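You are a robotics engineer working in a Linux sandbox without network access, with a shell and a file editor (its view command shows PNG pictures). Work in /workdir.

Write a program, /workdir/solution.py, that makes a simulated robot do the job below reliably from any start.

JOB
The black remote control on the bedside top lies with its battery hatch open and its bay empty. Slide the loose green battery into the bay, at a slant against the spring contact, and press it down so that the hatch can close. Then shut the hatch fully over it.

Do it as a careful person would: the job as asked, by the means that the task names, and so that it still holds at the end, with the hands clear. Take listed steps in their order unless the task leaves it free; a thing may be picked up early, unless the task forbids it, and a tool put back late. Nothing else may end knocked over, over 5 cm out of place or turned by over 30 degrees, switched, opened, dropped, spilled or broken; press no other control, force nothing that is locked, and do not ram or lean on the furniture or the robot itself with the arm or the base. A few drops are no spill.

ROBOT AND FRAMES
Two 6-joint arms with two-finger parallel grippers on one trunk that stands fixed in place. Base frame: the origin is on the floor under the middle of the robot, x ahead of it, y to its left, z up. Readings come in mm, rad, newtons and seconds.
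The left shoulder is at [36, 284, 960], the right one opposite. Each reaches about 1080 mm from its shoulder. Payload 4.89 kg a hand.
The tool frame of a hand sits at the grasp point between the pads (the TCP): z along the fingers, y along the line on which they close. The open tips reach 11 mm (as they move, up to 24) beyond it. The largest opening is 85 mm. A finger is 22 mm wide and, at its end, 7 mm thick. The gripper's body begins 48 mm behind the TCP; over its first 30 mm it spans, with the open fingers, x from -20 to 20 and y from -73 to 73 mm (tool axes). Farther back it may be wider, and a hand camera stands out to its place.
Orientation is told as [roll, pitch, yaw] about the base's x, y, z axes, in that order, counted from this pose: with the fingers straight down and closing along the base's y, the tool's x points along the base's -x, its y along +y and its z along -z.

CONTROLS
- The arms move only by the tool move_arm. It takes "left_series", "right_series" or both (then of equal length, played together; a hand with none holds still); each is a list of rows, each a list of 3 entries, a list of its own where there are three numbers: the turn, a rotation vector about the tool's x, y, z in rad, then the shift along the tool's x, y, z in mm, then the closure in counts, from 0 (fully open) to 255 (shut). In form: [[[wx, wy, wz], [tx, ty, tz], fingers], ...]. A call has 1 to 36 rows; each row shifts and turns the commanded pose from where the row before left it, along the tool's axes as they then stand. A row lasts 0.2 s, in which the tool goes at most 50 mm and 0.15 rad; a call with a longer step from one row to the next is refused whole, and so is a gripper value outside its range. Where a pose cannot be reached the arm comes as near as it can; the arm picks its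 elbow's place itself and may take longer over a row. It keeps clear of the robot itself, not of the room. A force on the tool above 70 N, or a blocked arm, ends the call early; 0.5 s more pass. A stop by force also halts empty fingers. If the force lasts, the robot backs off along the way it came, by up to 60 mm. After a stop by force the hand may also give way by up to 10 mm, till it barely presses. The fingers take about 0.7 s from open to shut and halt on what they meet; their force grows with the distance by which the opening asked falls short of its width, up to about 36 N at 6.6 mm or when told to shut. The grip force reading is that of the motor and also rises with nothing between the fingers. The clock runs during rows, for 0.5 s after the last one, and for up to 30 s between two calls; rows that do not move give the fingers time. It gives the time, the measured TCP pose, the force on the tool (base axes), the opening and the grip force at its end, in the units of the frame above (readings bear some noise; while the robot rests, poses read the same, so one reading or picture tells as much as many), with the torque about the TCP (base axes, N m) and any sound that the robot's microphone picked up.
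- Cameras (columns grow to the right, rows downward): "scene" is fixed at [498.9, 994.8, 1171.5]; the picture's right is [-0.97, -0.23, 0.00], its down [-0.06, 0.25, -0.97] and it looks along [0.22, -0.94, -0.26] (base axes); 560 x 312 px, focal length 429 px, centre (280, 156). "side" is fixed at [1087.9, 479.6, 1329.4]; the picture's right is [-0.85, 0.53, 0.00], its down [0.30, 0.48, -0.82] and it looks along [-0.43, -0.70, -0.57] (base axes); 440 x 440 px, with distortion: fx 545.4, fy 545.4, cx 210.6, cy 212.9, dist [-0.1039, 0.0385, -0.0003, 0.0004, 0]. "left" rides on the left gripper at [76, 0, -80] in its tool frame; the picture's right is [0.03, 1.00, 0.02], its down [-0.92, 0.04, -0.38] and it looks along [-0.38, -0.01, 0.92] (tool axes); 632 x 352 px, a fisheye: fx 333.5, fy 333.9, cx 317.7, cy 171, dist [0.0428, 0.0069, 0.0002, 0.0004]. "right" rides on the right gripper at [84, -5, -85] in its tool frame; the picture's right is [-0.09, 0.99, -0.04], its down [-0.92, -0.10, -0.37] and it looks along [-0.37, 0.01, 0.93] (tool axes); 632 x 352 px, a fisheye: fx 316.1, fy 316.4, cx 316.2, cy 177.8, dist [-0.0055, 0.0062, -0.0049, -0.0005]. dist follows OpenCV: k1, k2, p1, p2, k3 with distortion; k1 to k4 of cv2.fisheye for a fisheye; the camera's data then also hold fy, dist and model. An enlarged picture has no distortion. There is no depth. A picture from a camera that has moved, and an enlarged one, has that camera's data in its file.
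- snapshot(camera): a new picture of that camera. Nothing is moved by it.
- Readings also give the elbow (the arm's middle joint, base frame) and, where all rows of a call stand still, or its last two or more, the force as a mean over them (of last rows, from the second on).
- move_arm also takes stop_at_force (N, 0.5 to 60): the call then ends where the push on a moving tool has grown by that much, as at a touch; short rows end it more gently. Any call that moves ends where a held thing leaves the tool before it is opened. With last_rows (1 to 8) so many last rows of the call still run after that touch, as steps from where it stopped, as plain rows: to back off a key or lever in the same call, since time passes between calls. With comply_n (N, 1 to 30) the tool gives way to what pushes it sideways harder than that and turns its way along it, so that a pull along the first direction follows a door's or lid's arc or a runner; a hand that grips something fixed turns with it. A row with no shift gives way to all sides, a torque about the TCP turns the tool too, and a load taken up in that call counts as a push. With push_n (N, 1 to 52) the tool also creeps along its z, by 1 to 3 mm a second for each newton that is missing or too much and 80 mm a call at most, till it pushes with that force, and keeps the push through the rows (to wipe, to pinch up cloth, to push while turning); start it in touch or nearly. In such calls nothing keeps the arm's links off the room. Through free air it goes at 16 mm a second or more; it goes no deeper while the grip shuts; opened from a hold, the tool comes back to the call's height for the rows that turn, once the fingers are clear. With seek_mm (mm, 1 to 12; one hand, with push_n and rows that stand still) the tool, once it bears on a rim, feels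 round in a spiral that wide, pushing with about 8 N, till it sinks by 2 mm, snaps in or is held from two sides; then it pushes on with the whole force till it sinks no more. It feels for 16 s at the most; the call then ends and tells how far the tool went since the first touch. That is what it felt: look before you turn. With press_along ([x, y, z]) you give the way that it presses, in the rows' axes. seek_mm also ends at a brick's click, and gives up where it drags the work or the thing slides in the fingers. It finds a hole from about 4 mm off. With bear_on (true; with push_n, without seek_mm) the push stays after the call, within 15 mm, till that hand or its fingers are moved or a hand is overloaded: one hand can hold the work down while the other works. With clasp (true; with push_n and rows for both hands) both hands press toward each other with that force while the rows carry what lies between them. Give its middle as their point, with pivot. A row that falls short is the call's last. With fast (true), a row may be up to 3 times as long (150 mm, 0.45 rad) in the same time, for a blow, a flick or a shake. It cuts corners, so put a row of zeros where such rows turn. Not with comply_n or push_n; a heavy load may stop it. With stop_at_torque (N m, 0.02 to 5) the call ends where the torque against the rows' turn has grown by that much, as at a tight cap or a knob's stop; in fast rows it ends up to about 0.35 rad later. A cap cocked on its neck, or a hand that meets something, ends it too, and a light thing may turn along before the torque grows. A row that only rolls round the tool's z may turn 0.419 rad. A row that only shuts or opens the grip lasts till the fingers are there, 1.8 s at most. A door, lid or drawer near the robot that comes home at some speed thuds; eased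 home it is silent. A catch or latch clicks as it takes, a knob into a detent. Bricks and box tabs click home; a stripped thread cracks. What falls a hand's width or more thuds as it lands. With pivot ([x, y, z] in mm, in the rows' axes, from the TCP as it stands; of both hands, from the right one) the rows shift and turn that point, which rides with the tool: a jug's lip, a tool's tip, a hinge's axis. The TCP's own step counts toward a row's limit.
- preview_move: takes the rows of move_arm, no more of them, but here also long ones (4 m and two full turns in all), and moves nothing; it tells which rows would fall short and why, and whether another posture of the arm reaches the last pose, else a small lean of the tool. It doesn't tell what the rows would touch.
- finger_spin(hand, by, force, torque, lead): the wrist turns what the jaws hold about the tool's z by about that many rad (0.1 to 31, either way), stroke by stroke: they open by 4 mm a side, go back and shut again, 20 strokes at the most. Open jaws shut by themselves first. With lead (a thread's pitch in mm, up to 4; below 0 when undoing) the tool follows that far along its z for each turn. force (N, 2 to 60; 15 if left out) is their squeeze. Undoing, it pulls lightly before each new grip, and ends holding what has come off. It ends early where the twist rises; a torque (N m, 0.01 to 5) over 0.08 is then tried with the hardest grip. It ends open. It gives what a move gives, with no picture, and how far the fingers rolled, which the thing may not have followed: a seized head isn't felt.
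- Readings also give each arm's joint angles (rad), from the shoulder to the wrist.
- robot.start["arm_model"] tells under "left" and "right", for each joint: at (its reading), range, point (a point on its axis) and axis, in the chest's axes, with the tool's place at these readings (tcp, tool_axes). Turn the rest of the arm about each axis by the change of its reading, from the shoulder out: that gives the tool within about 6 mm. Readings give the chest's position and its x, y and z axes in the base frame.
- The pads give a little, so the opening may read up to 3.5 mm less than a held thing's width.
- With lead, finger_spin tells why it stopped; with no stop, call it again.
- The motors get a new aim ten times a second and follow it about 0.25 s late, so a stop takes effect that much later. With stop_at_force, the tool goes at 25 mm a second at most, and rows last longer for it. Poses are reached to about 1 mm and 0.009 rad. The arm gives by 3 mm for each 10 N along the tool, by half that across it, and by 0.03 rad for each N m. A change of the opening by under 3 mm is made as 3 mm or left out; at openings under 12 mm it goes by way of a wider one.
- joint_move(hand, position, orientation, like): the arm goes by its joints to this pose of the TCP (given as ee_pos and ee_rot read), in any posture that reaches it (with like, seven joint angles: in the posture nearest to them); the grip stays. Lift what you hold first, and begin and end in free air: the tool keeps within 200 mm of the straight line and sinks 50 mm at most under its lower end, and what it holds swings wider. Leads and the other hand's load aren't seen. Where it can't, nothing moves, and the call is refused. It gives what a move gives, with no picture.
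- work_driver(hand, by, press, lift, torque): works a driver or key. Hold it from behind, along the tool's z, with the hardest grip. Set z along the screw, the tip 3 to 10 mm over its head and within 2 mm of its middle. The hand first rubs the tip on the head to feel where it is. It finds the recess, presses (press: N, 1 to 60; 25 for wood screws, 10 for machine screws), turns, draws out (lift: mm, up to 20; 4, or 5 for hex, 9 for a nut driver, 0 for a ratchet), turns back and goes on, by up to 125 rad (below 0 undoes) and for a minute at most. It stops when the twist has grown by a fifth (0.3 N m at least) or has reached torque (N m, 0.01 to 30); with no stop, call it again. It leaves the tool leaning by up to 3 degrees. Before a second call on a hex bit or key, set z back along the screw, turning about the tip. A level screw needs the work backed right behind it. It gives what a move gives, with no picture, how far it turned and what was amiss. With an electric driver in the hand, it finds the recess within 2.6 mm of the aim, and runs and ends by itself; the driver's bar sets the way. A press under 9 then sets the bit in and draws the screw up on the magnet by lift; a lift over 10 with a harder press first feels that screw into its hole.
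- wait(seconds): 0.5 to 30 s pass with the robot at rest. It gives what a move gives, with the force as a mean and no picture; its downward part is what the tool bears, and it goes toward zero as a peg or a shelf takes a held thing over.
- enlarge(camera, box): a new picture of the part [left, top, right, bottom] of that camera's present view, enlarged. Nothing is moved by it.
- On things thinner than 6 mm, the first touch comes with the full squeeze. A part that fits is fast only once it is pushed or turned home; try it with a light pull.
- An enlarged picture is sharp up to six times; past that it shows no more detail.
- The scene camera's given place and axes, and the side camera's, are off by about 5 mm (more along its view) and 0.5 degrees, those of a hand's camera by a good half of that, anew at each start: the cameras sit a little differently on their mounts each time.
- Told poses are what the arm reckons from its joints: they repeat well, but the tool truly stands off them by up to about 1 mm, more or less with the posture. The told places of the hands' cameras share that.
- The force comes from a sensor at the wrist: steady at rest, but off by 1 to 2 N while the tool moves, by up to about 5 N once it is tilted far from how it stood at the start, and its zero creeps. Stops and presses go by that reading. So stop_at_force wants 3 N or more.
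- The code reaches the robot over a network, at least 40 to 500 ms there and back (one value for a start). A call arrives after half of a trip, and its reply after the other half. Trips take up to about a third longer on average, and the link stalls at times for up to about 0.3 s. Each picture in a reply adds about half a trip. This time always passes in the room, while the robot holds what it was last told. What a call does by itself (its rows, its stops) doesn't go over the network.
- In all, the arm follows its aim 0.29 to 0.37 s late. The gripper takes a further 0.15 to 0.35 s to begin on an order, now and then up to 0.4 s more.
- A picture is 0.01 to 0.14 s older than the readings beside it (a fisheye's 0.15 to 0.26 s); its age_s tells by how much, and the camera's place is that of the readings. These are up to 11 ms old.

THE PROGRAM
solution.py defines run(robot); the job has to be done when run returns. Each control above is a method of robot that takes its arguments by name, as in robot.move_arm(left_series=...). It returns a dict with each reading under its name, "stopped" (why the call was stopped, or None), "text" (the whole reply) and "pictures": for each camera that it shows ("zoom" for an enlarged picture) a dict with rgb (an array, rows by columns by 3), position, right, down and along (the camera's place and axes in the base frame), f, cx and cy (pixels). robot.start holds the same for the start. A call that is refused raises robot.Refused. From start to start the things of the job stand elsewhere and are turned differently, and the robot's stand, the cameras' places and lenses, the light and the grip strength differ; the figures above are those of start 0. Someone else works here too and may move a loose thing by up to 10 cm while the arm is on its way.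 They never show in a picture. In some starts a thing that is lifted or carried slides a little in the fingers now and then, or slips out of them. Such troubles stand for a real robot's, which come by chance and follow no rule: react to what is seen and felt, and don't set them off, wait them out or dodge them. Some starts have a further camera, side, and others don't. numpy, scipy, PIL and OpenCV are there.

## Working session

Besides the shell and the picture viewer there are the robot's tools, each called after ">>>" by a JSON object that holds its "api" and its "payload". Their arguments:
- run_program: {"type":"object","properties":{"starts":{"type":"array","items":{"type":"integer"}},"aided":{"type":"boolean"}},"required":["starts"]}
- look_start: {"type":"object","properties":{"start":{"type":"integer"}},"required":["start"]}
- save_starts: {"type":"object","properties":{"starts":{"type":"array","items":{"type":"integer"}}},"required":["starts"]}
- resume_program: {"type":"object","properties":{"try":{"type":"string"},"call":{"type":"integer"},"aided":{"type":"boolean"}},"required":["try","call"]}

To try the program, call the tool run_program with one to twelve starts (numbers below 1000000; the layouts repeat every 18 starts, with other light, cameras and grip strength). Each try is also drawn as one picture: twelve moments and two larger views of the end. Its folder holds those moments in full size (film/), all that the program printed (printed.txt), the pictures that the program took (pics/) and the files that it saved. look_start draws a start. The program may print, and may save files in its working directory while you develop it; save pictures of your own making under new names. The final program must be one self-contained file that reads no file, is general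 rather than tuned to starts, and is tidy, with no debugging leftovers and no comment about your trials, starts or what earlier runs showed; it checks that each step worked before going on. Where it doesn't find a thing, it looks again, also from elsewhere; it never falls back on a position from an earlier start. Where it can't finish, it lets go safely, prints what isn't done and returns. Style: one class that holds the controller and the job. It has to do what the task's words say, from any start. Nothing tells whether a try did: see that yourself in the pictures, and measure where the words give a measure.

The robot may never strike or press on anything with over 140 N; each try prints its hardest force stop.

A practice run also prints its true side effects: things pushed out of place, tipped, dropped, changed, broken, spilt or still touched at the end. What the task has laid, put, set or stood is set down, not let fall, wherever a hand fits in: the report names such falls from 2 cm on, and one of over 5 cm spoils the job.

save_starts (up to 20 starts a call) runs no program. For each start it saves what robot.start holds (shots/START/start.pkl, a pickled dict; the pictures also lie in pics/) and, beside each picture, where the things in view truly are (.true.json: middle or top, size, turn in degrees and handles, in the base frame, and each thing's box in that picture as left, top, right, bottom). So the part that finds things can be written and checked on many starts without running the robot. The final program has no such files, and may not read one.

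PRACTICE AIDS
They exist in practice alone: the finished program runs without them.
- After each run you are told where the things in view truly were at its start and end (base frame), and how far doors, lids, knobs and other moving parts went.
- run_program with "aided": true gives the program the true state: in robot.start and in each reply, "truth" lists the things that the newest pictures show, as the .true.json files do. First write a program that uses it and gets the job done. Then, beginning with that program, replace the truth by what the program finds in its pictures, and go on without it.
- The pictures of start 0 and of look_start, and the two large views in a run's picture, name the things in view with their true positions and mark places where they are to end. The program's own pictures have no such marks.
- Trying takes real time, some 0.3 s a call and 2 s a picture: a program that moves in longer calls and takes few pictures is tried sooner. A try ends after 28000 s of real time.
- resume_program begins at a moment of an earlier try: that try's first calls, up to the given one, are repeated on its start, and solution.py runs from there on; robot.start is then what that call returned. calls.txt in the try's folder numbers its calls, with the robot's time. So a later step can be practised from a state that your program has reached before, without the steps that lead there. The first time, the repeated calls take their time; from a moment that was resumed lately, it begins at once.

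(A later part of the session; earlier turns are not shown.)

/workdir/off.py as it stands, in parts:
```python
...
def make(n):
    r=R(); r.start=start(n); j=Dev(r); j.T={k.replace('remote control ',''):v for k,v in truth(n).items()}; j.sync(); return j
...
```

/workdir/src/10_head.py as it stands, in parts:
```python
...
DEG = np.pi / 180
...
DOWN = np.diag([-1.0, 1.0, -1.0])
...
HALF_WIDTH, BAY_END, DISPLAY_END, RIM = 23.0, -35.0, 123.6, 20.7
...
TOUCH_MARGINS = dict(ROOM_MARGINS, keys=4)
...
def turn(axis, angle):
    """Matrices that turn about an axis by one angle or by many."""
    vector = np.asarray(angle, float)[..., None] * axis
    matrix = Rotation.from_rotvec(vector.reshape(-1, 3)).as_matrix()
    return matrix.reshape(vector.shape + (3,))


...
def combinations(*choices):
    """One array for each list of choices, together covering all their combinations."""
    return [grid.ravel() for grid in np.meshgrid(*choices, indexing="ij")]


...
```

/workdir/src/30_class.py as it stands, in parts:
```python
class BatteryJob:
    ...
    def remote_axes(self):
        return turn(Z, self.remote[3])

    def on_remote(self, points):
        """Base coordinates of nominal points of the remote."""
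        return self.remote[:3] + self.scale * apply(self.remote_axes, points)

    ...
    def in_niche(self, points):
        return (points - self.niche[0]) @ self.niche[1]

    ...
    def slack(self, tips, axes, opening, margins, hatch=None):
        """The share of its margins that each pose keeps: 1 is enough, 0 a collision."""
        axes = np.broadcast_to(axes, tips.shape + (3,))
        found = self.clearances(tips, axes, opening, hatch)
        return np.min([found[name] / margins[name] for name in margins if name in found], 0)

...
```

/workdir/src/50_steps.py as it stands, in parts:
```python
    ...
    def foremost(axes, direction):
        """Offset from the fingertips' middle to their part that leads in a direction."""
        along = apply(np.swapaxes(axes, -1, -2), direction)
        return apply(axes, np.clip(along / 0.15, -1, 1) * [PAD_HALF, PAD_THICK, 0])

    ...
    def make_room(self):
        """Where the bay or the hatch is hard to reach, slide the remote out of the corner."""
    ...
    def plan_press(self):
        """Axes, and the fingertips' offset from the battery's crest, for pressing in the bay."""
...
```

```bash
cd /workdir && cat src/30_class.py src/50_steps.py
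```

```text
class BatteryJob:
    """The controller of the left arm and the steps of the job."""

    def __init__(self, robot):
        self.robot = robot
        self.reading = robot.start
        self.arm_base = np.add(robot.start["chest position"],
                               robot.start["arm_model"]["left"]["point"][0])
        self.aim_tip, self.aim_axes = self.home = self.tip, self.axes
        self.opening = WIDE_OPEN
        self.clicked = False
        self.random = np.random.default_rng(0)
        self.mount = np.zeros(6)  # shift and turn of the hand camera against its told place
        self.pad_views = []
        self.remote = None  # x, y, height of the top, yaw, scale, angle of the hatch
        self.niche = None  # corner and axes of the top
        self.things = None  # distance to the other things, on a grid in the niche
        self.cell = None  # middle and direction of the battery where it lies
        self.held = None  # the same in the hand's axes, while it is held
        self.drawn = 0.0
        self.seated = False

    # ---- Readings and plain moves ----

    @property
    def axes(self):
        return Rotation.from_euler("xyz", self.reading["left_ee_rot"]).as_matrix() @ DOWN

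    @property
    def tip(self):
        return self.reading["left_ee_pos"] + TIP * self.axes[:, 2]

    @property
    def force(self):
        return np.array(self.reading["left_ft_force"])

    @property
    def scale(self):
        return self.remote[4]

    @property
    def remote_axes(self):
        return turn(Z, self.remote[3])

    def on_remote(self, points):
        """Base coordinates of nominal points of the remote."""
        return self.remote[:3] + self.scale * apply(self.remote_axes, points)

    def in_remote(self, points):
        return (points - self.remote[:3]) @ self.remote_axes / self.scale

    def in_niche(self, points):
        return (points - self.niche[0]) @ self.niche[1]

    def follow(self, tips, axes, step=18.0, touch=None, rest=2):
        """Go straight from pose to pose. With a touch force, tell whether it was met."""
        counts = int(round(np.clip(255 - 3 * self.opening, 0, 255)))
        start, now = self.aim_tip, self.aim_axes
        tcp = start - TIP * now[:, 2]
        rows = []
        for tip, goal in zip(tips, axes):
            spin = Rotation.from_matrix(now.T @ goal).as_rotvec()
            shift = tip - TIP * goal[:, 2] - tcp
            count = int(max(np.linalg.norm(shift) / step, np.linalg.norm(spin) / 0.145)) + 1
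            for _ in range(count):
                rows.append([(spin / count).tolist(), (shift @ now / count).tolist(), counts])
                now = now @ turn(spin, 1 / count)
            tcp = tcp + shift
        rows += [[[0, 0, 0], [0, 0, 0], counts]] * rest
        options = {"stop_at_force": touch} if touch else {}
        for first in range(0, len(rows), 36):
            self.reading = self.robot.move_arm(left_series=rows[first:first + 36], **options)
            self.clicked |= "click" in self.reading["text"]
            stopped = self.reading["stopped"]
            if stopped and touch and "as was asked" in stopped:
                way = unit(tips[-1] - start)
                self.aim_tip = start + way * dot(way, self.tip - start)
                return True
            if stopped:
                self.aim_tip, self.aim_axes = self.tip, self.axes
                raise Setback(stopped)
        self.aim_tip, self.aim_axes = np.array(tips[-1]), np.array(axes[-1])
        return False

    def move(self, tip, **options):
        return self.follow([tip], [self.aim_axes], **options)

    def shift(self, by, **options):
        return self.move(self.aim_tip + by, **options)

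    def set_fingers(self, opening):
        if opening != self.opening:
            self.opening = opening
            self.move(self.aim_tip, rest=0)

    def resting_force(self):
        self.reading = self.robot.wait(seconds=0.5)
        return self.force

    # ---- Reach and clearance ----

    def wrist(self, tips, pointing):
        """The wrist's middle from the arm's base, the arm's heading and left, the link's axis."""
        middle = tips - HAND_LENGTH * pointing - self.arm_base
        angle = (np.arctan2(middle[..., 1], middle[..., 0])
                 + np.arcsin(np.minimum(WRIST_SIDE / np.linalg.norm(middle[..., :2], axis=-1), 1)))
        heading = vectors(np.cos(angle), np.sin(angle), 0)
        left = np.cross(Z, heading)
        return middle, heading, left, unit(np.cross(pointing, left))

    def spin(self, tips, axes):
        """Angle of the last joint at these poses."""
        link = self.wrist(tips, axes[..., 2])[3]
        return np.arctan2(dot(axes[..., 0], np.cross(axes[..., 2], link)),
                          -dot(axes[..., 0], link))

    def links(self, tips, axes):
        """Points along the wrist and forearm at these poses, and the reach left over."""
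        pointing = axes[..., 2]
        middle, heading, left, link = self.wrist(tips, pointing)
        bend = middle - WRIST_LINK * link
        end = bend + WRIST_SIDE * left
        span = np.linalg.norm(end, axis=-1)
        spread = (UPPER_ARM ** 2 + span ** 2 - FOREARM ** 2) / (2 * UPPER_ARM * span)
        rise = (np.arcsin(end[..., 2] / span) + np.arccos(np.clip(spread, -1, 1)))[..., None]
        elbow = UPPER_ARM * (np.cos(rise) * heading + np.sin(rise) * Z)
        points = [middle + d * pointing for d in (-15, 20, 60)]
        points += [middle - d * link for d in (50, 110)] + [bend + d * left for d in (45, 90, 140)]
        points += [end + part * (elbow - end) for part in (0.12, 0.25, 0.4, 0.6)]
        return self.arm_base + np.stack(points, -2), UPPER_ARM + FOREARM - span

    def clearances(self, tips, axes, opening, hatch=None):
        """Least distances of the hand, what it holds and the arm to all that is around."""
        spheres = hand_spheres(opening)
        if self.held is not None and hatch is None:
            along = self.held[0] + np.outer([-20, 0, 20], self.held[1]) * self.scale
            spheres = np.vstack([spheres, np.c_[along, np.full(3, CELL_RADIUS + 1)]])
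        links, reach = self.links(tips, axes)
        points = np.concatenate(
            [tips[..., None, :] + spheres[:, :3] @ np.swapaxes(axes, -1, -2), links], -2)
        radii = np.r_[spheres[:, 3], np.full(links.shape[-2], LINK_RADIUS)]
        top, scale = self.remote[2], self.scale
        local = self.in_remote(points)
        angle = self.remote[5] if hatch is None else hatch
        other_hand = np.array(self.reading["right_ee_pos"])
        distances = {
            "top": points[..., 2] - top,
            "wrist": np.where(radii > 10, points[..., 2] - top, np.inf),
            "body": scale * box_distance(local, [-HALF_WIDTH, BAY_END, 0],
                                         [HALF_WIDTH, DISPLAY_END, RIM]),
            "hatch": scale * box_distance((local - HINGE) @ turn(X, -angle),
                                          [-HATCH_HALF, -HATCH_LENGTH, -1], [HATCH_HALF, 0, 1]),
            "keys": scale * box_distance(local, [-18, 42, 0], [18, 85, RIM + 8]),
            "wall": box_distance(points, other_hand - [300, 200, 30], other_hand + [60, 80, 400]),
        }
        if self.niche is not None:
            inside = self.in_niche(points)
            distances["wall"] = np.minimum.reduce([
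                distances["wall"], TOP_DEPTH * scale - inside[..., 0],
                box_distance(inside, [-45, -900, -900], [900, 0, 2000])])
            distances["shelf"] = box_distance(
                inside, [SHELF_FRONT * scale, 0, (SHELF_UNDER - 1) * top],
                [900, SHELF_WIDTH * scale, (SHELF_OVER - 1) * top])
            distances["things"] = self.distance_to_things(points)
        found = {name: (d - radii).min(-1) for name, d in distances.items()}
        return dict(found, reach=reach, spin=SPIN_LIMIT - np.abs(self.spin(tips, axes)))

    def slack(self, tips, axes, opening, margins, hatch=None):
        """The share of its margins that each pose keeps: 1 is enough, 0 a collision."""
        axes = np.broadcast_to(axes, tips.shape + (3,))
        found = self.clearances(tips, axes, opening, hatch)
        return np.min([found[name] / margins[name] for name in margins if name in found], 0)

    @staticmethod
    def best(slack, cost, purpose):
        """Index of the cheapest choice, where lack of room costs dearly."""
        index = np.argmin(cost + 300 * np.maximum(1 - slack, 0) + 1e4 * (slack < 0.15))
        if slack[index] < 0.15:
            raise Setback(f"there is no room to {purpose}")
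        return index

    def path_poses(self, places):
        """Poses from rows of: fingertips, level part of the pointing direction, last joint."""
        tips, level, spin = places[..., :3], places[..., 3:5], places[..., 5:]
        upright = np.sqrt(np.maximum(1 - dot(level, level), 0.05))
        pointing = unit(vectors(level[..., 0], level[..., 1], -upright))
        link = self.wrist(tips, pointing)[3]
        across = np.sin(spin) * np.cross(pointing, link) - np.cos(spin) * link
        return tips, np.stack([across, np.cross(pointing, across), pointing], -1)

    def travel(self, tip, axes):
        """Go to a pose through free air, by way of two points found by random search."""
        ends = np.array([np.r_[p, a[:2, 2], self.spin(p, a)]
                         for p, a in ((self.aim_tip, self.aim_axes), (tip, axes))])
        weights = np.array([1, 1, 1, 170, 170, 50])
        opening = self.reading["left_grip_width"]
        enough = min(self.slack(*self.path_poses(ends), opening, TRAVEL_MARGINS).min(), 1) - 0.05
        parts = np.linspace(0, 1, 20)[:, None]
        routes = np.linspace(ends[0], ends[1], 4)[None]
        for attempt in range(12):
            places = routes[:, :-1, None] + parts * np.diff(routes, axis=1)[:, :, None]
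            slack = self.slack(*self.path_poses(places), opening, TRAVEL_MARGINS)
            least = slack.min((1, 2))
            cost = (np.linalg.norm(np.diff(routes, axis=1) * weights, axis=-1).sum(1)
                    + 3000 * np.maximum(enough - least, 0)
                    + 1500 * np.maximum(1 - slack, 0).mean((1, 2)))
            if self.held is not None:
                cost += 4 * routes[..., 2].max(1)
            route, kept = routes[np.argmin(cost)], least[np.argmin(cost)]
            if kept >= enough and attempt not in (1, 2, 3):
                break
            routes = np.repeat(route[None], 60, 0)
            spread = self.random.uniform(4, 25 if kept >= enough else 80, (59, 1, 1))
            routes[1:, 1:3] += spread * self.random.normal(size=(59, 2, 6)) / weights
            routes[30:, 1:3] = ends + spread[29:] * (
                self.random.normal(size=(30, 1, 6)) + [-0.7, 0.3, 0.7, 0.3, 0, 0]) / weights
        if kept < min(enough - 0.1, 0.3):
            raise Setback("there is no free way for the hand")
        places = []
        for a, b in zip(route, route[1:]):
            count = max(np.linalg.norm((b - a)[:3]) / 15, np.linalg.norm((b - a)[3:]) / 0.11)
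            places.extend(np.linspace(a, b, int(count) + 2)[1:])
        self.follow(*self.path_poses(np.array(places)))
        if np.linalg.norm(self.tip - tip) > 4 or np.abs(self.axes - axes).max() > 0.05:
            self.aim_tip, self.aim_axes = self.tip, self.axes
            raise Setback("the hand fell short of its aim")

    def look_from(self, target, direction, distance, yaw, angles=(12, 22)):
        """Bring the camera to look at a target from about this direction, at about this yaw."""
        lean, toward, yaws, away, angle = combinations(
            np.arange(0, 51, 10) * DEG, np.arange(45, 271, 22.5) * DEG,
            yaw + np.arange(-60, 61, 20) * DEG, distance * np.array([1, 1.2, 1.5]),
            np.array(angles) * DEG)
        axes = leaning(lean, toward, yaws)
        sight = apply(axes, vectors(-np.sin(angle), 0, np.cos(angle)))
        tips = target - away[:, None] * sight - apply(axes, [80, 0, -82 - TIP])
        cost = (np.arccos(np.clip(-sight @ unit(direction), -1, 1)) + 0.3 * np.abs(yaws - yaw)
                + 0.1 * lean) / DEG + 40 * away / distance
        if self.niche is not None:
            line = target - (away[:, None] * np.linspace(0.1, 1, 12))[..., None] * sight[:, None]
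            free = self.distance_to_things(line).min(1)
            cost += 2 * np.maximum(30 - free, 0)
        slack = self.slack(tips, axes, self.reading["left_grip_width"], TRAVEL_MARGINS) / 1.5
        index = self.best(slack, cost, "look at the work")
        self.travel(tips[index], axes[index])

    # ---- Choosing how to hold and insert the battery ----

    def hold(self, pitch, inset):
        """Middle and direction of the battery in a hand that grips it by its plus end."""
        axes = turn(X, -pitch) @ turn(Z, 90 * DEG) @ DOWN
        tip = vectors(0, inset - self.scale * CELL_LENGTH / 2,
                      1.5 - self.scale * CELL_RADIUS + PAD_HALF * np.abs(np.sin(pitch)))
        return -tip @ axes, Y @ axes

    def plan_insertion(self, held):
        """The best pose at which the held battery's flat end meets the spring at a slant."""
        slant, roll = combinations(np.arange(22, 43, 2) * DEG, np.arange(-10, 46, 2.5) * DEG)
        cell_axes = self.remote_axes @ turn(X, -slant) @ turn(Y, -roll)
        across = unit(dot(Y, held[1]) * held[1] - Y)
        axes = cell_axes @ np.array([across, held[1], np.cross(across, held[1])])
        flat_end = self.on_remote(vectors(0, SPRING_FACE - CELL_RADIUS * np.sin(slant),
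                                          BAY_FLOOR + CELL_RADIUS * np.cos(slant)))
        tips = flat_end - apply(axes, held[0] + held[1] * self.scale * CELL_LENGTH / 2)
        way = apply(self.remote_axes, [[0, 0, 0], [0, -6, 0], [0, -6, 26]])
        slack = self.slack(tips[:, None] + way, axes[:, None], 21, WORK_MARGINS,
                           self.remote[5]).min(1)
        cost = (np.abs(slant - 26 * DEG) + 0.7 * np.abs(roll)) / DEG
        index = np.argmin(cost + 300 * np.maximum(1 - slack, 0) + 8 * np.maximum(2 - slack, 0))
        return tips[index], axes[index], slack[index], cost[index]

    def room_to_insert(self):
        return max(self.plan_insertion(self.hold(pitch * DEG, 4))[2] for pitch in (-10, -5, 0, 5))

    def plan_grasp(self):
        """The best pose and opening for taking the battery, with its insertion in mind."""
        middle, direction = self.cell
        across = unit(np.cross(direction, Z))
        lying = np.array([across, direction, np.cross(across, direction)]).T
        roll, skew = combinations(np.arange(-16, 17, 4) * DEG, np.array([-8, 0, 8]) * DEG)
        choices = []
        for pitch, inset in itertools.product(np.arange(-25, 16, 5) * DEG, (4, 8)):
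            held = self.hold(pitch, inset)
            later_slack, later_cost = self.plan_insertion(held)[2:]
            axes = lying @ turn(Z, skew) @ turn(Y, roll) @ turn(X, -pitch) @ turn(Z, 90 * DEG) @ DOWN
            tips = middle - apply(axes, held[0])
            for opening in (30, 22):
                slack = self.slack(tips[:, None] + np.outer([0, 15, 30], Z), axes[:, None],
                                   opening, WORK_MARGINS).min(1)
                cost = (later_cost - inset - opening / 2 + (
                    0.8 * abs(pitch) + opening / 12 * np.abs(roll) + 3 * np.abs(skew)) / DEG)
                choices += zip(np.minimum(slack, later_slack), cost, tips, axes,
                               itertools.repeat(opening))
        slack, cost = np.array([choice[:2] for choice in choices]).T
        return choices[self.best(slack, cost, "take the battery")][2:]

    # ---- Work with the shut fingertips ----

    @staticmethod
    def foremost(axes, direction):
        """Offset from the fingertips' middle to their part that leads in a direction."""
        along = apply(np.swapaxes(axes, -1, -2), direction)
        return apply(axes, np.clip(along / 0.15, -1, 1) * [PAD_HALF, PAD_THICK, 0])

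    def pushing_axes(self):
        """Candidate orientations for pushing, and what each one costs."""
        lean, toward, yaw = combinations(
            np.arange(10, 61, 5) * DEG, self.remote[3] + np.arange(75, 196, 10) * DEG,
            self.remote[3] + np.arange(-90, 136, 22.5) * DEG)
        axes = leaning(lean, toward, yaw)
        change = Rotation.from_matrix(axes @ self.aim_axes.T).magnitude()
        return axes, (lean + 0.1 * change) / DEG

    def press_to(self, force, zero):
        """Go deeper or shallower until the fingertips press down with about this force."""
        for _ in range(5):
            missing = force - (self.force - zero)[2]
            if abs(missing) < 0.2 * force:
                return
            self.shift(-Z * np.clip(GIVE * missing, -5, 5), step=1.5)

    def draw_remote(self, way):
        """Slide the remote along its length, with the fingertips resting on its display."""
        pull = way * self.remote_axes[:, 1]
        axes, cost = self.pushing_axes()
        spot = [0, DISPLAY_END - 12, RIM] if way > 0 else [0, BAY_END + 14, RIM + 2]
        tips = self.on_remote(spot) - self.foremost(axes, -Z)
        margins = dict(TOUCH_MARGINS, hatch=4) if way > 0 else TOUCH_MARGINS
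        slack = np.minimum(
            self.slack(tips[:, None] + [16 * Z, 0 * Z], axes[:, None], 0, margins).min(1),
            self.slack(tips[:, None] + [pull / 2, pull, pull + 20 * Z], axes[:, None], 0,
                       ROOM_MARGINS).min(1))
        index = self.best(slack, cost, "slide the remote")
        self.set_fingers(0)
        self.travel(tips[index] + 16 * Z, axes[index])
        self.confirm_remote()
        zero = self.force
        if self.shift(-22 * Z, step=1.5, touch=3):
            self.resting_force()
            self.press_to(5, zero)
            self.shift(pull, step=4)
            self.remote[:3] += pull
        self.shift(22 * Z, step=5)
        self.measure_remote()

    def make_room(self):
        """Where the bay or the hatch is hard to reach, slide the remote out of the corner."""
        here, costs = self.remote.copy(), {}
        for way in range(0, 101, 20):
            self.remote[:3] = here[:3] + way * self.remote_axes[:, 1]
            front = self.on_remote(vectors([-HALF_WIDTH, 0, HALF_WIDTH], DISPLAY_END, RIM))
            if way and (self.distance_to_things(front).min() < 15
                        or np.linalg.norm(front - self.cell[0], axis=1).min() < 75
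                        or self.in_niche(front)[:, 1].max() > TOP_WIDTH * self.scale - 10):
                break
            try:
                upright = max(self.plan_fold()[2] / DEG - 65, 0)
            except Setback:
                upright = 50
            costs[way] = 0.15 * way + upright + 60 * max(1.5 - self.room_to_insert(), 0)
            if min(costs.values()) < 0.15 * way + 12:
                break
        self.remote = here
        way = min(costs, key=costs.get)
        if way:
            self.draw_remote(way)

    # ---- The steps ----

    def check_grip(self):
        if abs(self.reading["left_grip_width"] - 2 * CELL_RADIUS * self.scale) > 4:
            self.held = None
            raise Setback("the battery is not in the fingers")

    def take_battery(self):
        """Grip the battery across its plus end and lift it."""
        for _ in range(4):
            tip, axes, opening = self.plan_grasp()
            self.set_fingers(opening)
            self.travel(tip + 28 * Z, axes)
            before = self.cell
            self.confirm_battery()
            moved = self.cell[0] - before[0] - 20 * (self.cell[1] - before[1])
            if np.linalg.norm(moved) < 4 and dot(self.cell[1], before[1]) > np.cos(3 * DEG):
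                break
        else:
            raise Setback("the battery does not lie still")
        self.move(tip + moved + 18 * Z, rest=0)
        lowest = (opening / 2 + PAD_THICK) * abs(axes[2, 1]) + PAD_HALF * abs(axes[2, 0])
        touched = self.shift(-22 * Z, step=1.5, touch=3)
        if touched and self.tip[2] - lowest > self.cell[0][2] - 2:
            self.shift(25 * Z)
            raise Setback("the fingers landed on something")
        self.shift(1.2 * Z)
        self.set_fingers(0)
        middle, direction = (self.cell[0] - self.tip) @ self.axes, self.cell[1] @ self.axes
        self.held = middle * [1, 0, 1], unit(direction * [1, 0, 1])
        self.shift(22 * Z, step=6)
        self.check_grip()

    def insert_battery(self):
        """Lower the flat end into the bay, slide it against the spring and let go."""
        along = self.remote_axes[:, 1]
        for _ in range(4):
            tip, axes, slack, _ = self.plan_insertion(self.held)
            if slack < 0.15:
                raise Setback("the battery sits badly in the fingers")
            self.travel(tip - 6 * along + 26 * Z, axes)
            self.check_grip()
            if self.measure_held() < 1.5:
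                break
        self.confirm_remote()
        touched = self.shift(-30 * Z, step=1.5, touch=3)
        if not touched or self.tip[2] > tip[2] + 4:
            self.shift(28 * Z, step=5)
            raise Setback("the battery did not reach the floor of the bay")
        self.shift(0.8 * Z)
        self.shift(7.5 * along, step=1, touch=4)
        self.held = None
        self.set_fingers(2 * CELL_RADIUS * self.scale + 7)
        self.shift(22 * Z - 5 * along, step=5)

    def plan_press(self):
        """Axes, and the fingertips' offset from the battery's crest, for pressing in the bay."""
        axes, cost = self.pushing_axes()
        local = self.remote_axes.T @ axes
        face = vectors(*combinations(np.linspace(-1, 1, 15) * PAD_HALF,
                                     np.linspace(-1, 1, 9) * PAD_THICK, [0]))
        flanks = vectors(*combinations([-PAD_HALF, PAD_HALF], [-PAD_THICK, PAD_THICK],
                                       [-2, -4, -6, -9]))
        backs = vectors(*combinations([-8, 0, 8], [-13, -10, 10, 13], [-6, -10]))
        lead = self.foremost(local, -Z)
        points = np.vstack([face, flanks, backs]) @ np.swapaxes(local, 1, 2) - lead[:, None]
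        sideways = np.arange(-8.0, 8.1)
        x, z = points[:, None, :, 0] + sideways[:, None], points[:, None, :, 2]
        radius = CELL_RADIUS * self.scale
        crest = np.where(np.abs(x) < radius, np.sqrt(np.abs(radius ** 2 - x ** 2)) - radius, -99)
        on_cell = (crest - z).max(-1)
        rim = self.scale * (RIM - BAY_FLOOR - 2 * CELL_RADIUS)
        on_rim = np.where(np.abs(x) > BAY_HALF * self.scale, rim - z, -50).max(-1)
        spare = ndimage.minimum_filter1d(on_cell - on_rim, 5, axis=1, mode="constant", cval=-99)
        column = spare.argmax(1)
        offsets = apply(self.remote_axes, vectors(
            sideways[column], 0, on_cell[np.arange(len(axes)), column]) - lead)
        crests = self.on_remote([[0, -18, 42], [0, -18, 28], [0, -8, 28], [0, -12, 17]])
        margins = dict(TOUCH_MARGINS, hatch=4)
        slack = self.slack(crests + offsets[:, None], axes[:, None], 0, margins).min(1)
        index = self.best(slack, cost + 15 * np.maximum(2 - spare.max(1), 0), "press the battery")
        return axes[index], offsets[index]

    def press_battery(self):
        """Press on the raised end and ease it toward the spring till it drops, then seat it."""
        axes, offset = self.plan_press()
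        along = self.remote_axes[:, 1]
        home = BAY_FLOOR + 2 * CELL_RADIUS

        def raised():
            return self.in_remote(self.tip - offset)[2] - home

        self.set_fingers(0)
        self.travel(self.on_remote([0, -18, 42]) + offset, axes)
        self.confirm_remote()
        zero = self.force
        self.shift(-30 * self.scale * Z, step=1.5, touch=3)
        self.resting_force()
        for stroke in range(8):
            if raised() < 6:
                break
            self.press_to(11 + 1.5 * stroke, zero)
            if raised() >= 6:
                self.shift(1.8 * along, step=1)
        if raised() < 6:
            self.press_to(10, zero)
        left = raised()
        self.move(self.aim_tip + (self.on_remote([0, 0, 44]) + offset - self.aim_tip)[2] * Z, step=5)
        if left > 3:
            raise Setback("the battery did not go down into the bay")

    def plan_fold(self):
        """Poses that turn the pinched hatch forward, with the angle left and the remote's swivel.

        Where the wrist has little room, the remote swivels a little about its hinge.
        """
        tilt, side, angle, swivel = combinations(
            np.arange(15, 71, 5) * DEG, np.array([-90, 90]) * DEG,
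            np.arange(45 * DEG, self.remote[5] - 8 * DEG, 6 * DEG), np.array([0, -9, -18]) * DEG)
        parts = np.linspace(0, 1, 9)
        angles = self.remote[5] + np.outer(angle - self.remote[5], parts)
        body_axes = self.remote_axes @ turn(Z, np.outer(swivel, parts))
        hatch_axes = body_axes @ turn(X, -angles)
        axes = hatch_axes @ (turn(Z, -tilt) @ turn(Y, side) @ np.array([-Z, -X, Y]).T)[:, None]
        hinge = self.on_remote(HINGE)
        tips = hinge + self.scale * apply(hatch_axes, [-10, -57, 0]) + 7 * axes[..., 2]
        margins = dict(TOUCH_MARGINS, body=6)
        slack = np.min([self.slack(tips - back * axes[..., 2], axes, 20, margins)
                        for back in (0, 30)], (0, 2))
        swept = hinge + self.scale * apply(body_axes, [HALF_WIDTH, DISPLAY_END - HINGE[1], 0])
        free = self.distance_to_things(swept).min(1)
        slack[(swivel != 0) & (free < 15)] = 0
        spin = self.spin(tips, axes)
        cost = (2 * np.maximum(angle, 60 * DEG) + 0.3 * angle - 0.7 * swivel + 0.1 * tilt
                + 0.1 * np.abs(np.diff(spin)).sum(1) + 0.05 * np.abs(spin[:, 0])) / DEG
        index = self.best(slack, cost + 20 * np.maximum(1.8 - slack, 0), "take hold of the hatch")
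        return tips[index], axes[index], angle[index], swivel[index]

    def fold_hatch(self):
        """Pinch the upright hatch and turn it forward: a push would slide the remote away."""
        tips, axes, angle, swivel = self.plan_fold()
        hinge = self.on_remote(HINGE)
        self.set_fingers(20)
        self.travel(tips[0] - 30 * axes[0, :, 2], axes[0])
        self.confirm_remote()
        if self.move(tips[0], step=4, touch=5):
            self.move(tips[0] - 30 * axes[0, :, 2], step=6)
            raise Setback("the fingers met the edge of the hatch")
        self.set_fingers(0)
        self.follow(tips, axes, step=5)
        self.remote[3] += swivel
        self.remote[:3] += hinge - self.on_remote(HINGE)
        self.remote[5] = angle
        self.set_fingers(20)
        self.shift(-30 * self.aim_axes[:, 2], step=6)

    def swing_hatch(self):
        """Push the leaning hatch along its arc until it lies on its catch."""
        axes, cost = self.pushing_axes()
        angles = np.linspace(self.remote[5] + 14 * DEG, 9 * DEG, 8)
        hatch_axes = turn(X, -angles)
        points = self.on_remote(HINGE + apply(hatch_axes, [0, -60, 1]))
        inward = -apply(self.remote_axes, hatch_axes[..., 2])
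        tips = points - self.foremost(axes[:, None], inward)
        ahead = np.r_[self.remote[5], angles[1:] - 12 * DEG]
        slack = self.slack(tips, axes[:, None], 0, WORK_MARGINS, ahead).min(1)
        index = self.best(slack, cost, "swing the hatch")
        self.set_fingers(0)
        self.travel(tips[index, 0], axes[index])
        self.confirm_remote()
        self.follow(tips[index], [axes[index]] * len(angles), step=5)
        self.shift(20 * Z, step=6)
        self.remote[5] = 9 * DEG

    def latch_hatch(self):
        """Press near the hatch's free end, harder and harder, until its catch clicks."""
        axes, cost = self.pushing_axes()
        tips = self.on_remote([0, BAY_END + 5, RIM + 2]) - self.foremost(axes, -Z)
        slack = self.slack(tips[:, None] + np.outer([24, 0], Z), axes[:, None], 0,
                           TOUCH_MARGINS).min(1)
        index = self.best(slack, cost, "press the hatch")
        self.set_fingers(0)
        self.travel(tips[index] + 24 * Z, axes[index])
        self.confirm_remote()
        zero = self.force
        self.clicked = False
        try:
            if self.shift(-28 * Z, step=2, touch=4):
                for _ in range(24):
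                    force = self.force - zero
                    if self.clicked or np.linalg.norm(force) > 63:
                        break
                    self.shift(0.25 * force * [1, 1, 0] - (3 if force[2] < 42 else 2) * Z, step=1.5)
        except Setback:
            if not self.clicked:  # a stiff catch that gives way can trip the force limit
                raise
        self.shift((tips[index][2] + 24 - self.aim_tip[2]) * Z, step=5)
```

```bash
cd /workdir && cat src/dev_truth.py src/x1.py truth.py off.py vis.py show.py; ls runs shots
```

```text
import pickle, time
np.set_printoptions(precision=1,suppress=True,linewidth=170)
class Dev(BatteryJob):
    T={}; shots=[]
    def snap(s,tag,cam='left'):
        o=s.robot.snapshot(camera=cam); return s.rec(o,cam,tag)
    def rec(s,o,cam,tag):
        for t in o.get('truth',[]): s.T[t['name'].replace('remote control ','')]=t
        s.reading=o if 'left_ee_pos' in o else s.reading
        P=dict(o['pictures'][cam],tip=s.tip,axes=s.axes,tag=tag,truth=dict(s.T),opening=s.reading['left_grip_width']); s.shots.append(P); return P
    def zoom(s,P,pts,tag,pad=10):
        uv=proj(P,pts); lo=np.maximum(uv.min(0)-pad,0); hi=np.minimum(uv.max(0)+pad,P['rgb'].shape[1::-1])
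        try: return s.rec(s.robot.enlarge(camera='left',box=[int(v) for v in (*lo,*hi)]),'zoom',tag)
        except s.robot.Refused as e: print('refused',e)
    def sync(s):
        b=s.T['battery bay']; h=s.T['battery hatch']; d=s.T['narrow wardrobe door']; pv=np.array(d['pivot']); v=d['centre']-pv; sc=np.hypot(*v[:2])/200
        yaw=(b['yaw']*DEG+np.arctan2(-h['axis'][1],-h['axis'][0]))/2
        s.remote=np.r_[b['top'][:2],b['top'][2]-3*sc,yaw,sc,h['now']*DEG]
        A=turn(Z,np.arctan2(v[0],-v[1])-1.5*DEG); c=pv+A@[39*sc,45*sc,0]; c[2]=s.remote[2]; s.niche=(c,A)
        t=s.T['rechargeable battery']; s.cell=(np.array(t['centre']),turn(Z,t['yaw']*DEG)@Y)
    blind=False
    def confirm_remote(s): s.snap('confirm')
    def distance_to_things(s,P):
        d=np.full(P.shape[:-1],999.)
        if s.blind: return box_distance(s.in_niche(P),[0,0,0],[400*s.scale,340*s.scale,240])
        for n,t in s.T.items():
            if 'foot_top_z' in t and n not in('remote control','rechargeable battery'):
                e=np.stack([np.linalg.norm(P[...,:2]-t['centre'][:2],axis=-1)-max(t['size'][:2])/2,P[...,2]-t['foot_top_z'][1]],-1)
                d=np.minimum(d,np.linalg.norm(np.maximum(e,0),axis=-1)+np.minimum(e.max(-1),0))
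        return d
    def cellbox(s): return s.cell[0]+np.array(list(itertools.product((-32,32),(-32,32),(0,))))
    def rembox(s): return s.on_remote(np.array(list(itertools.product((-28,28),(-42,130),(0,22)))+[[-22,52,90],[22,52,90]],float))
    def measure_remote(s,tag='remote',sides=(-1,1)):
        for side in sides:
            s.look_from(s.on_remote([0,44,30]),s.remote_axes@[-.45,.2+.35*side,1],210,s.remote[3]-side*20*DEG)
            P=s.snap(tag); s.sync(); s.zoom(P,s.rembox(),tag+'_z')
    def confirm_battery(s):
        P=s.snap('hover'); s.sync(); s.zoom(P,s.cellbox(),'hover_z')
    def measure_held(s):
        P=s.snap('held'); s.sync(); s.zoom(P,s.cellbox(),'held_z'); h=s.held; s.held=((s.cell[0]-s.tip)@s.axes*[1,0,1],h[1]); return np.linalg.norm(h[0]-s.held[0])
    def st(s,tag):
        s.measure_remote(tag,(-1,1) if tag in('folded','shut') else (-1,))
        print(tag[:3],s.in_remote(s.cell[0]).round() if tag in('rest','seated') else '%.0f'%(s.remote[5]/DEG),((s.remote[:3]-s.r0)@s.remote_axes)[:2].round(),end=' ')
    def job(s):
        for c in s.robot.start['pictures']: P=s.rec(s.robot.start,c,'start_'+c)
        P=s.robot.start['pictures']['left']
        for sy in (-1,1): s.zoom(P,s.tip+np.array([[11,sy*42,-12],[11,sy*52,-52],[11,sy*42,-52],[11,sy*52,-12]])@s.axes.T,'pad',20)
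        s.sync(); s.r0=s.remote[:3].copy()
        t0=s.aim_tip
        s.opening=0
        for sh,lean,tow,yaw in (((0,0,70),34,165,-12),((-70,50,100),36,160,-5),((20,100,70),36,145,-25)):
            s.follow([t0+sh],[leaning(lean*DEG,tow*DEG,yaw*DEG)]); P=s.snap('search')
        s.zoom(P,s.tip+np.array([[11,-9,0],[11,9,0],[11,-9,-40],[11,9,-40]])@s.axes.T,'pad',20)
        s.sync(); s.blind=True
        C=s.niche[0]+s.niche[1]@[150,150,50]
        for az,el,dist in ((90,32,440),(110,48,400),(130,30,420),(150,48,400),(170,32,400)):
            d=s.niche[1]@vectors(np.cos(az*DEG),np.sin(az*DEG),np.tan(el*DEG))
            s.look_from(C,d,dist,(az-180)*DEG); s.snap('survey')
        s.blind=False
        s.look_from(s.niche[0]+s.niche[1]@[170,170,0],s.niche[1]@[-.3,.15,1],370,0); s.snap('survey')
        s.sync(); s.measure_remote()
        s.make_room()
        s.set_fingers(50)
        for sg in (1,-1):
            d=s.cell[1]*sg; s.look_from(s.cell[0],d*.9+Z,170,np.arctan2(-d[1],-d[0]),(22,34)); P=s.snap('cell'); s.sync(); s.zoom(P,s.cellbox(),'cell_z')
        s.take_battery(); s.measure_held(); s.insert_battery(); s.st('rest')
        s.press_battery(); s.st('seated')
        s.fold_hatch(); s.st('folded')
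        s.swing_hatch(); s.st('swung'); s.latch_hatch(); s.st('shut'); print(s.clicked)
def proj(P,Xp):
    d=np.asarray(Xp,float)-P['position']; x,y,z=d@P['right'],d@P['down'],d@P['along']
    r=np.hypot(x,y)+1e-12; t=np.arctan2(r,z); k=P['dist']; td=t*(1+k[0]*t**2+k[1]*t**4+k[2]*t**6+k[3]*t**8); x,y=x*td/r,y*td/r
    return np.stack([P['cx']+P['f']*x,P['cy']+P.get('fy',P['f'])*y],-1)
def run(robot):
    j=Dev(robot)
    try: j.job()
    except Setback as e:
        import traceback; print('SETBACK',e,[f.name for f in traceback.extract_tb(e.__traceback__)])
    finally: pickle.dump(j.shots,open('shots.pkl','wb'))
class X1(Dev):
    def log(s,tag):
        f=s.force; P=s.snap('p'); s.sync(); t=s.T['rechargeable battery']; s.zoom(P,s.cellbox(),'pz')
        print(tag,'tip',s.in_remote(s.tip+s.foremost(s.axes,-Z)),'F',(f-s.zero)@s.remote_axes,'cell',s.in_remote(s.cell[0]).round(),'spr',s.T['spring contact']['now'],'rem',((s.remote[:3]-s.r0)@s.remote_axes)[:2].round())
        return s.in_remote(s.cell[0])[2]<14.8
    def job(s):
        s.opening=22
        s.snap('a','scene'); P=s.snap('a'); s.sync(); s.r0=s.remote[:3].copy(); self=s
        s.look_from(s.on_remote([0,-25,20]),s.remote_axes@[-.3,-.6,1],150,s.remote[3]+70*DEG,(22,34)); P=s.snap('a'); s.zoom(P,s.on_remote([[-15,-40,20],[15,-10,20],[15,-40,20],[-15,-10,20]]),'pz')
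        axes, offset = self.plan_press()
        along = self.remote_axes[:, 1]; offset=-s.foremost(axes,-Z)
        self.set_fingers(0)
        for rows in (8,3,2,1):
            self.travel(self.on_remote([0, -54, 34]) + offset, axes)
            s.zero=zero = self.force
            s.move(self.on_remote([0,-11,20.5])+offset,step=49.9/rows)
            if s.log('rows %d'%rows): break
            s.shift(15*Z-8*along)
def run(robot):
    j=X1(robot)
    try: j.job()
    finally: pickle.dump(j.shots,open('shots.pkl','wb'))
import json,glob,pickle
def truth(s):
    T={}
    for f in glob.glob(f'shots/{s}/pics/*.true.json'):
        for t in json.load(open(f))['things']: T[t['name']]=t
    return T
def start(s): return pickle.load(open(f'shots/{s}/start.pkl','rb'))
import sys,time
from truth import *
exec(''.join(open('src/'+f).read() for f in ('10_head.py','20_camera.py','30_class.py','50_steps.py','dev_truth.py')))
class R: pass
def make(n):
    r=R(); r.start=start(n); j=Dev(r); j.T={k.replace('remote control ',''):v for k,v in truth(n).items()}; j.sync(); return j
if __name__=='__main__':
  for n in range(20):
    j=make(n); room=j.room_to_insert()
    if room<1: j.remote[:3]+=38*j.remote_axes[:,1]
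    out=[]
    for k in range(3):
        if j.remote[5]<66*DEG: break
        tips,axes,w,a=j.plan_fold(); ang=np.linspace(j.remote[5],a,len(tips))
        c=j.clearances(tips,axes,w+16,ang); sp=j.spin(tips,axes)/DEG
        out.append('w%d to %d z0 %s spin %d..%d %s'%(w,a/DEG,(axes[0,:,2]@j.remote_axes*100).astype(int),sp[0],sp[-1],{k:int(v.min()) for k,v in c.items() if k in('wall','shelf','things','reach','top')})); j.remote[5]=a
    print(n,'%.1f'%room,' | '.join(out))
import sys,time,pickle
from truth import *
exec(''.join(open('src/'+f).read() for f in ('10_head.py','20_camera.py')))
np.set_printoptions(precision=2,suppress=True,linewidth=170)
def mv(P,mount=np.zeros(6)):
    v=make_view(P,mount,P['tip'],P['axes'],P['opening']); v.rgb=P['rgb']; return v
def draw(view,parts,k=1,g=.7):
    im=cv2.resize((255*(view.rgb[:,:,::-1]/255.)**g).astype(np.uint8),None,fx=k,fy=k)
    for _,p,n,s in parts:
        for u in project(view,p[s]): cv2.circle(im,tuple(int(x) for x in ((u+.5)*k-.5)*16),20,(255,255,0),-1,cv2.LINE_AA,4)
    return im
def sheet(ims,cols,w,out='pics/m.png'):
    ims=[cv2.resize(i,(w,int(w*i.shape[0]/i.shape[1])),interpolation=cv2.INTER_AREA) for i in ims]; rows=[]
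    for i in range(0,len(ims),cols):
        r=ims[i:i+cols]; h=max(x.shape[0] for x in r)
        rows.append(np.hstack([np.pad(x,((0,h-x.shape[0]),(0,0),(0,0))) for x in r]+[np.zeros((h,w,3),np.uint8)]*(cols-len(r))))
    cv2.imwrite(out,np.vstack(rows))
def true_remote(T):
    b=T['battery bay']; h=T['battery hatch']; d=T['narrow wardrobe door']; pv=np.array(d['pivot']); v=d['centre']-pv; sc=np.hypot(*v[:2])/200
    yaw=(b['yaw']*DEG+np.arctan2(-h['axis'][1],-h['axis'][0]))/2
    return np.r_[b['top'][:2],b['top'][2]-3*sc,yaw,sc,h['now']*DEG]
U=np.array([1,1,1,1/DEG,100,1/DEG])
from vis import *
# show.py cols width gamma run:tag[,tag] ...
ims=[]
for a in sys.argv[4:]:
    r,tags=a.split(':'); S=pickle.load(open(f'runs/{r}/shots.pkl','rb'))
    for i,P in enumerate(S):
        if P['tag'] in tags.split(',') or str(i) in tags.split(','):
            im=(255*(P['rgb'][:,:,::-1]/255.)**float(sys.argv[3])).astype(np.uint8).copy(); cv2.putText(im,f"{r} {i} {P['tag']}",(3,16),0,.6,(0,255,255),1); ims.append(im)
sheet(ims,int(sys.argv[1]),int(sys.argv[2]))
runs:
002_start1
003_start1
004_start1
005_start1
006_start1
007_start1
008_start1
009_start1
010_start1
011_start0
011_start3
012_start3
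013_start0
014_start0
015_start18
015_start20
015_start24
016_start18
017_start18
018_start18
019_start18
020_start18
021_start18

shots:
0
1
10
11
12
13
14
15
16
17
18
19
2
3
4
5
6
7
8
9
```

```bash
cd /workdir && python show.py 3 500 0.6 021_start18:pz
```

```text
(no output)
```

View /workdir/pics/m.png

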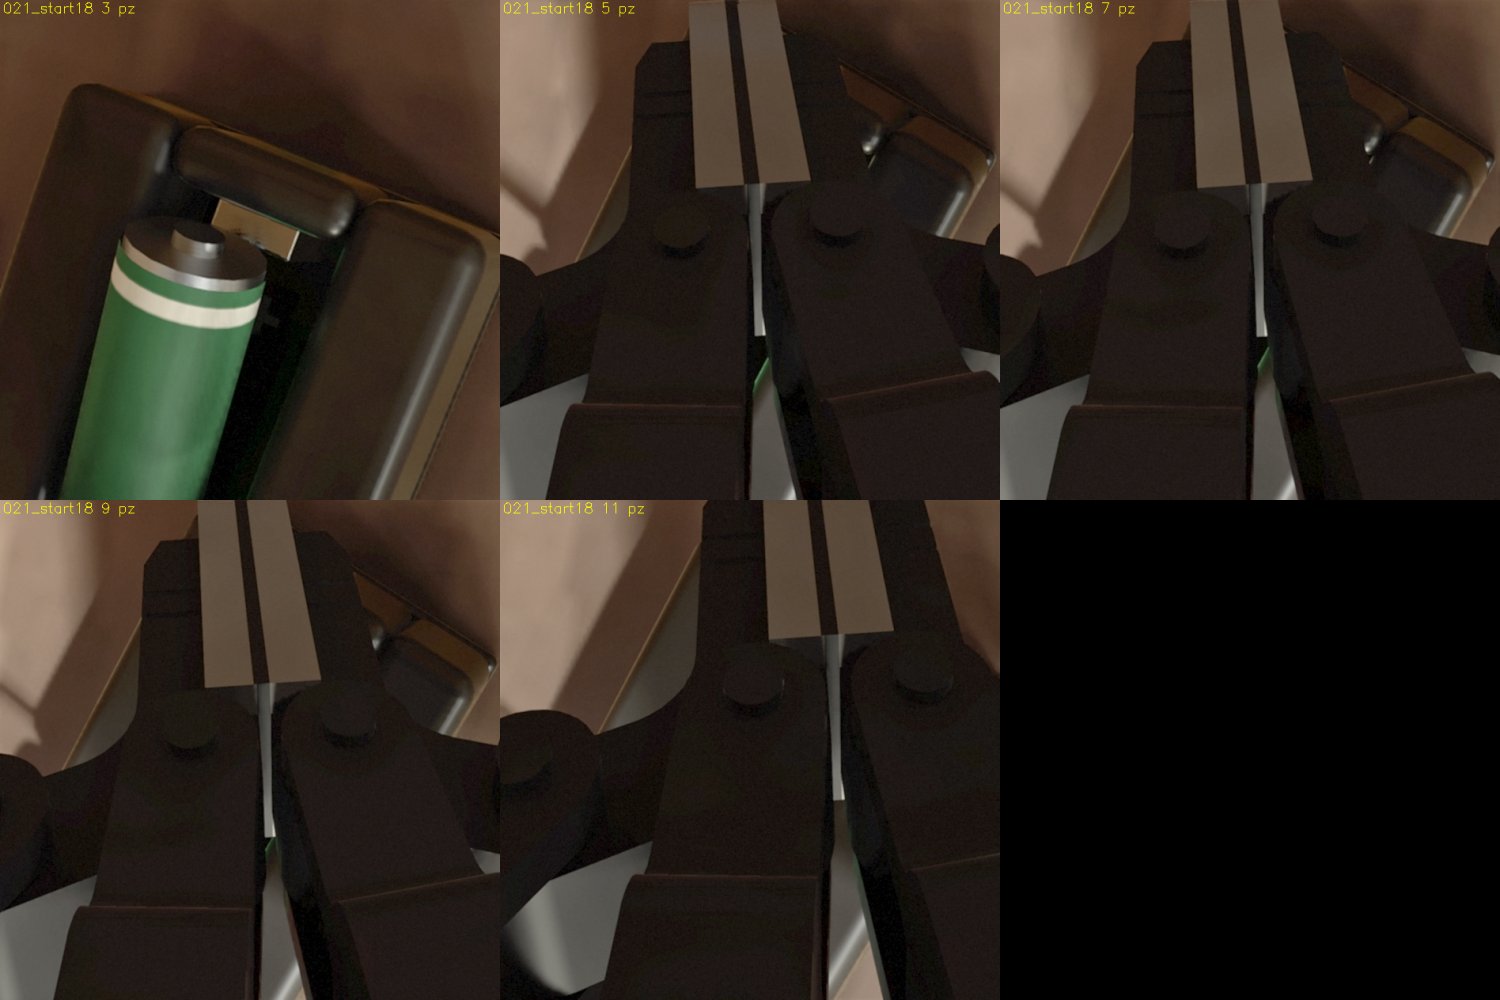

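View /workdir/start0/pics/000_side.png

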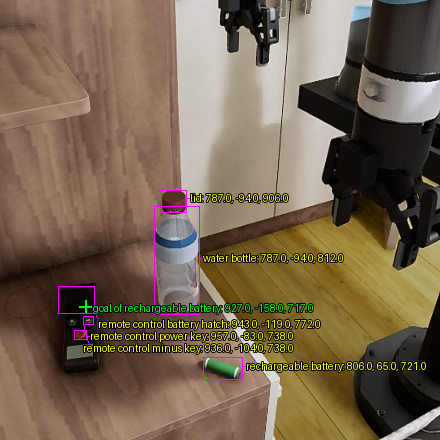

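```bash
cd /workdir
cat > t4.py <<'E'
from off import *
for n in range(20):
    j=make(n); way=[0]
    j.draw_remote=lambda w:(way.__setitem__(0,w),j.remote.__setitem__(slice(0,3),j.remote[:3]+w*j.remote_axes[:,1]))
    j.make_room()
    out=[]
    for side in (90,-90):
        fw,al,yw=combinations(np.arange(5,46,5)*DEG,np.arange(5,46,2.5)*DEG,np.array([-10])*DEG)
        A=j.remote_axes@turn(Y,-al)@turn(X,-fw)
        A=A[:,None]@turn(Z,side*DEG+np.array([-10,10])*DEG)@DOWN
        tips=j.on_remote([-12.5,-28,RIM])-j.foremost(A,-Z)
        s=j.slack(tips,A,0,dict(TOUCH_MARGINS,hatch=4)).min(1)
        ok=s>=1
        if ok.any():
            a=al[ok].min(); f=fw[ok&(al==a)]/DEG; out.append('a%4.1f f%d..%d'%(a/DEG,f.min(),f.max()))
        else: out.append('none %.1f'%s.max())
    ax,_=j.plan_press(); z=-ax[:,2]@j.remote_axes
    print(n,'way',way[0],j.in_niche(j.remote[:3])[:2].round(),'H%d'%j.remote[2],'yaw %d'%(j.remote[3]/DEG),out,'press lean x %d y %d'%(np.arcsin(-z[0])/DEG,np.arcsin(z[1])/DEG))
E
python t4.py
```

```text
0 way 80 [213. 194.] H713 yaw -21 ['none 0.9', 'a25.0 f14..20'] press lean x 35 y 15
1 way 0 [112. 200.] H693 yaw -8 ['a 5.0 f5..25', 'a 5.0 f5..40'] press lean x 0 y 9
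2 way 20 [130.  77.] H714 yaw -3 ['a30.0 f35..35', 'a 5.0 f20..35'] press lean x 2 y 24
3 way 0 [140. 192.] H698 yaw 6 ['a 5.0 f25..29', 'a 5.0 f25..35'] press lean x 28 y -7
4 way 0 [158.  95.] H766 yaw -8 ['a20.0 f25..25', 'a 5.0 f14..35'] press lean x 29 y -2
5 way 0 [67. 92.] H670 yaw -16 ['a 5.0 f29..35', 'a 5.0 f10..35'] press lean x -2 y 9
6 way 60 [201. 158.] H688 yaw -17 ['a27.5 f40..40', 'a20.0 f10..25'] press lean x 43 y 10
7 way 0 [121. 141.] H673 yaw 14 ['a 5.0 f14..29', 'a 5.0 f14..40'] press lean x 1 y 19
8 way 0 [148. 191.] H689 yaw 4 ['a 5.0 f5..25', 'a 5.0 f5..40'] press lean x 4 y 9
9 way 0 [115. 161.] H593 yaw -19 ['a 5.0 f5..10', 'a 5.0 f5..35'] press lean x 7 y 7
10 way 0 [126. 198.] H709 yaw -15 ['a10.0 f25..25', 'a10.0 f25..40'] press lean x 29 y 2
11 way 0 [140.  83.] H668 yaw -16 ['a 5.0 f35..40', 'a 5.0 f14..40'] press lean x 29 y -2
12 way 0 [127. 178.] H618 yaw 13 ['a 5.0 f5..29', 'a 5.0 f5..35'] press lean x 29 y 2
13 way 0 [125. 167.] H660 yaw 12 ['a 5.0 f5..25', 'a 5.0 f5..35'] press lean x 2 y 9
14 way 0 [115. 192.] H640 yaw 10 ['a 5.0 f5..29', 'a 5.0 f5..35'] press lean x 4 y 9
15 way 0 [145.  88.] H604 yaw -10 ['a15.0 f29..29', 'a15.0 f25..40'] press lean x 29 y 2
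16 way 0 [109. 156.] H640 yaw -9 ['a 5.0 f5..35', 'a 5.0 f5..35'] press lean x 4 y 9
17 way 0 [153. 106.] H764 yaw -8 ['a10.0 f25..25', 'a 5.0 f35..35'] press lean x 29 y -2
18 way 80 [213. 194.] H713 yaw -21 ['none 0.9', 'a25.0 f14..20'] press lean x 35 y 15
19 way 0 [112. 200.] H693 yaw -8 ['a 5.0 f5..25', 'a 5.0 f5..40'] press lean x 0 y 9
```

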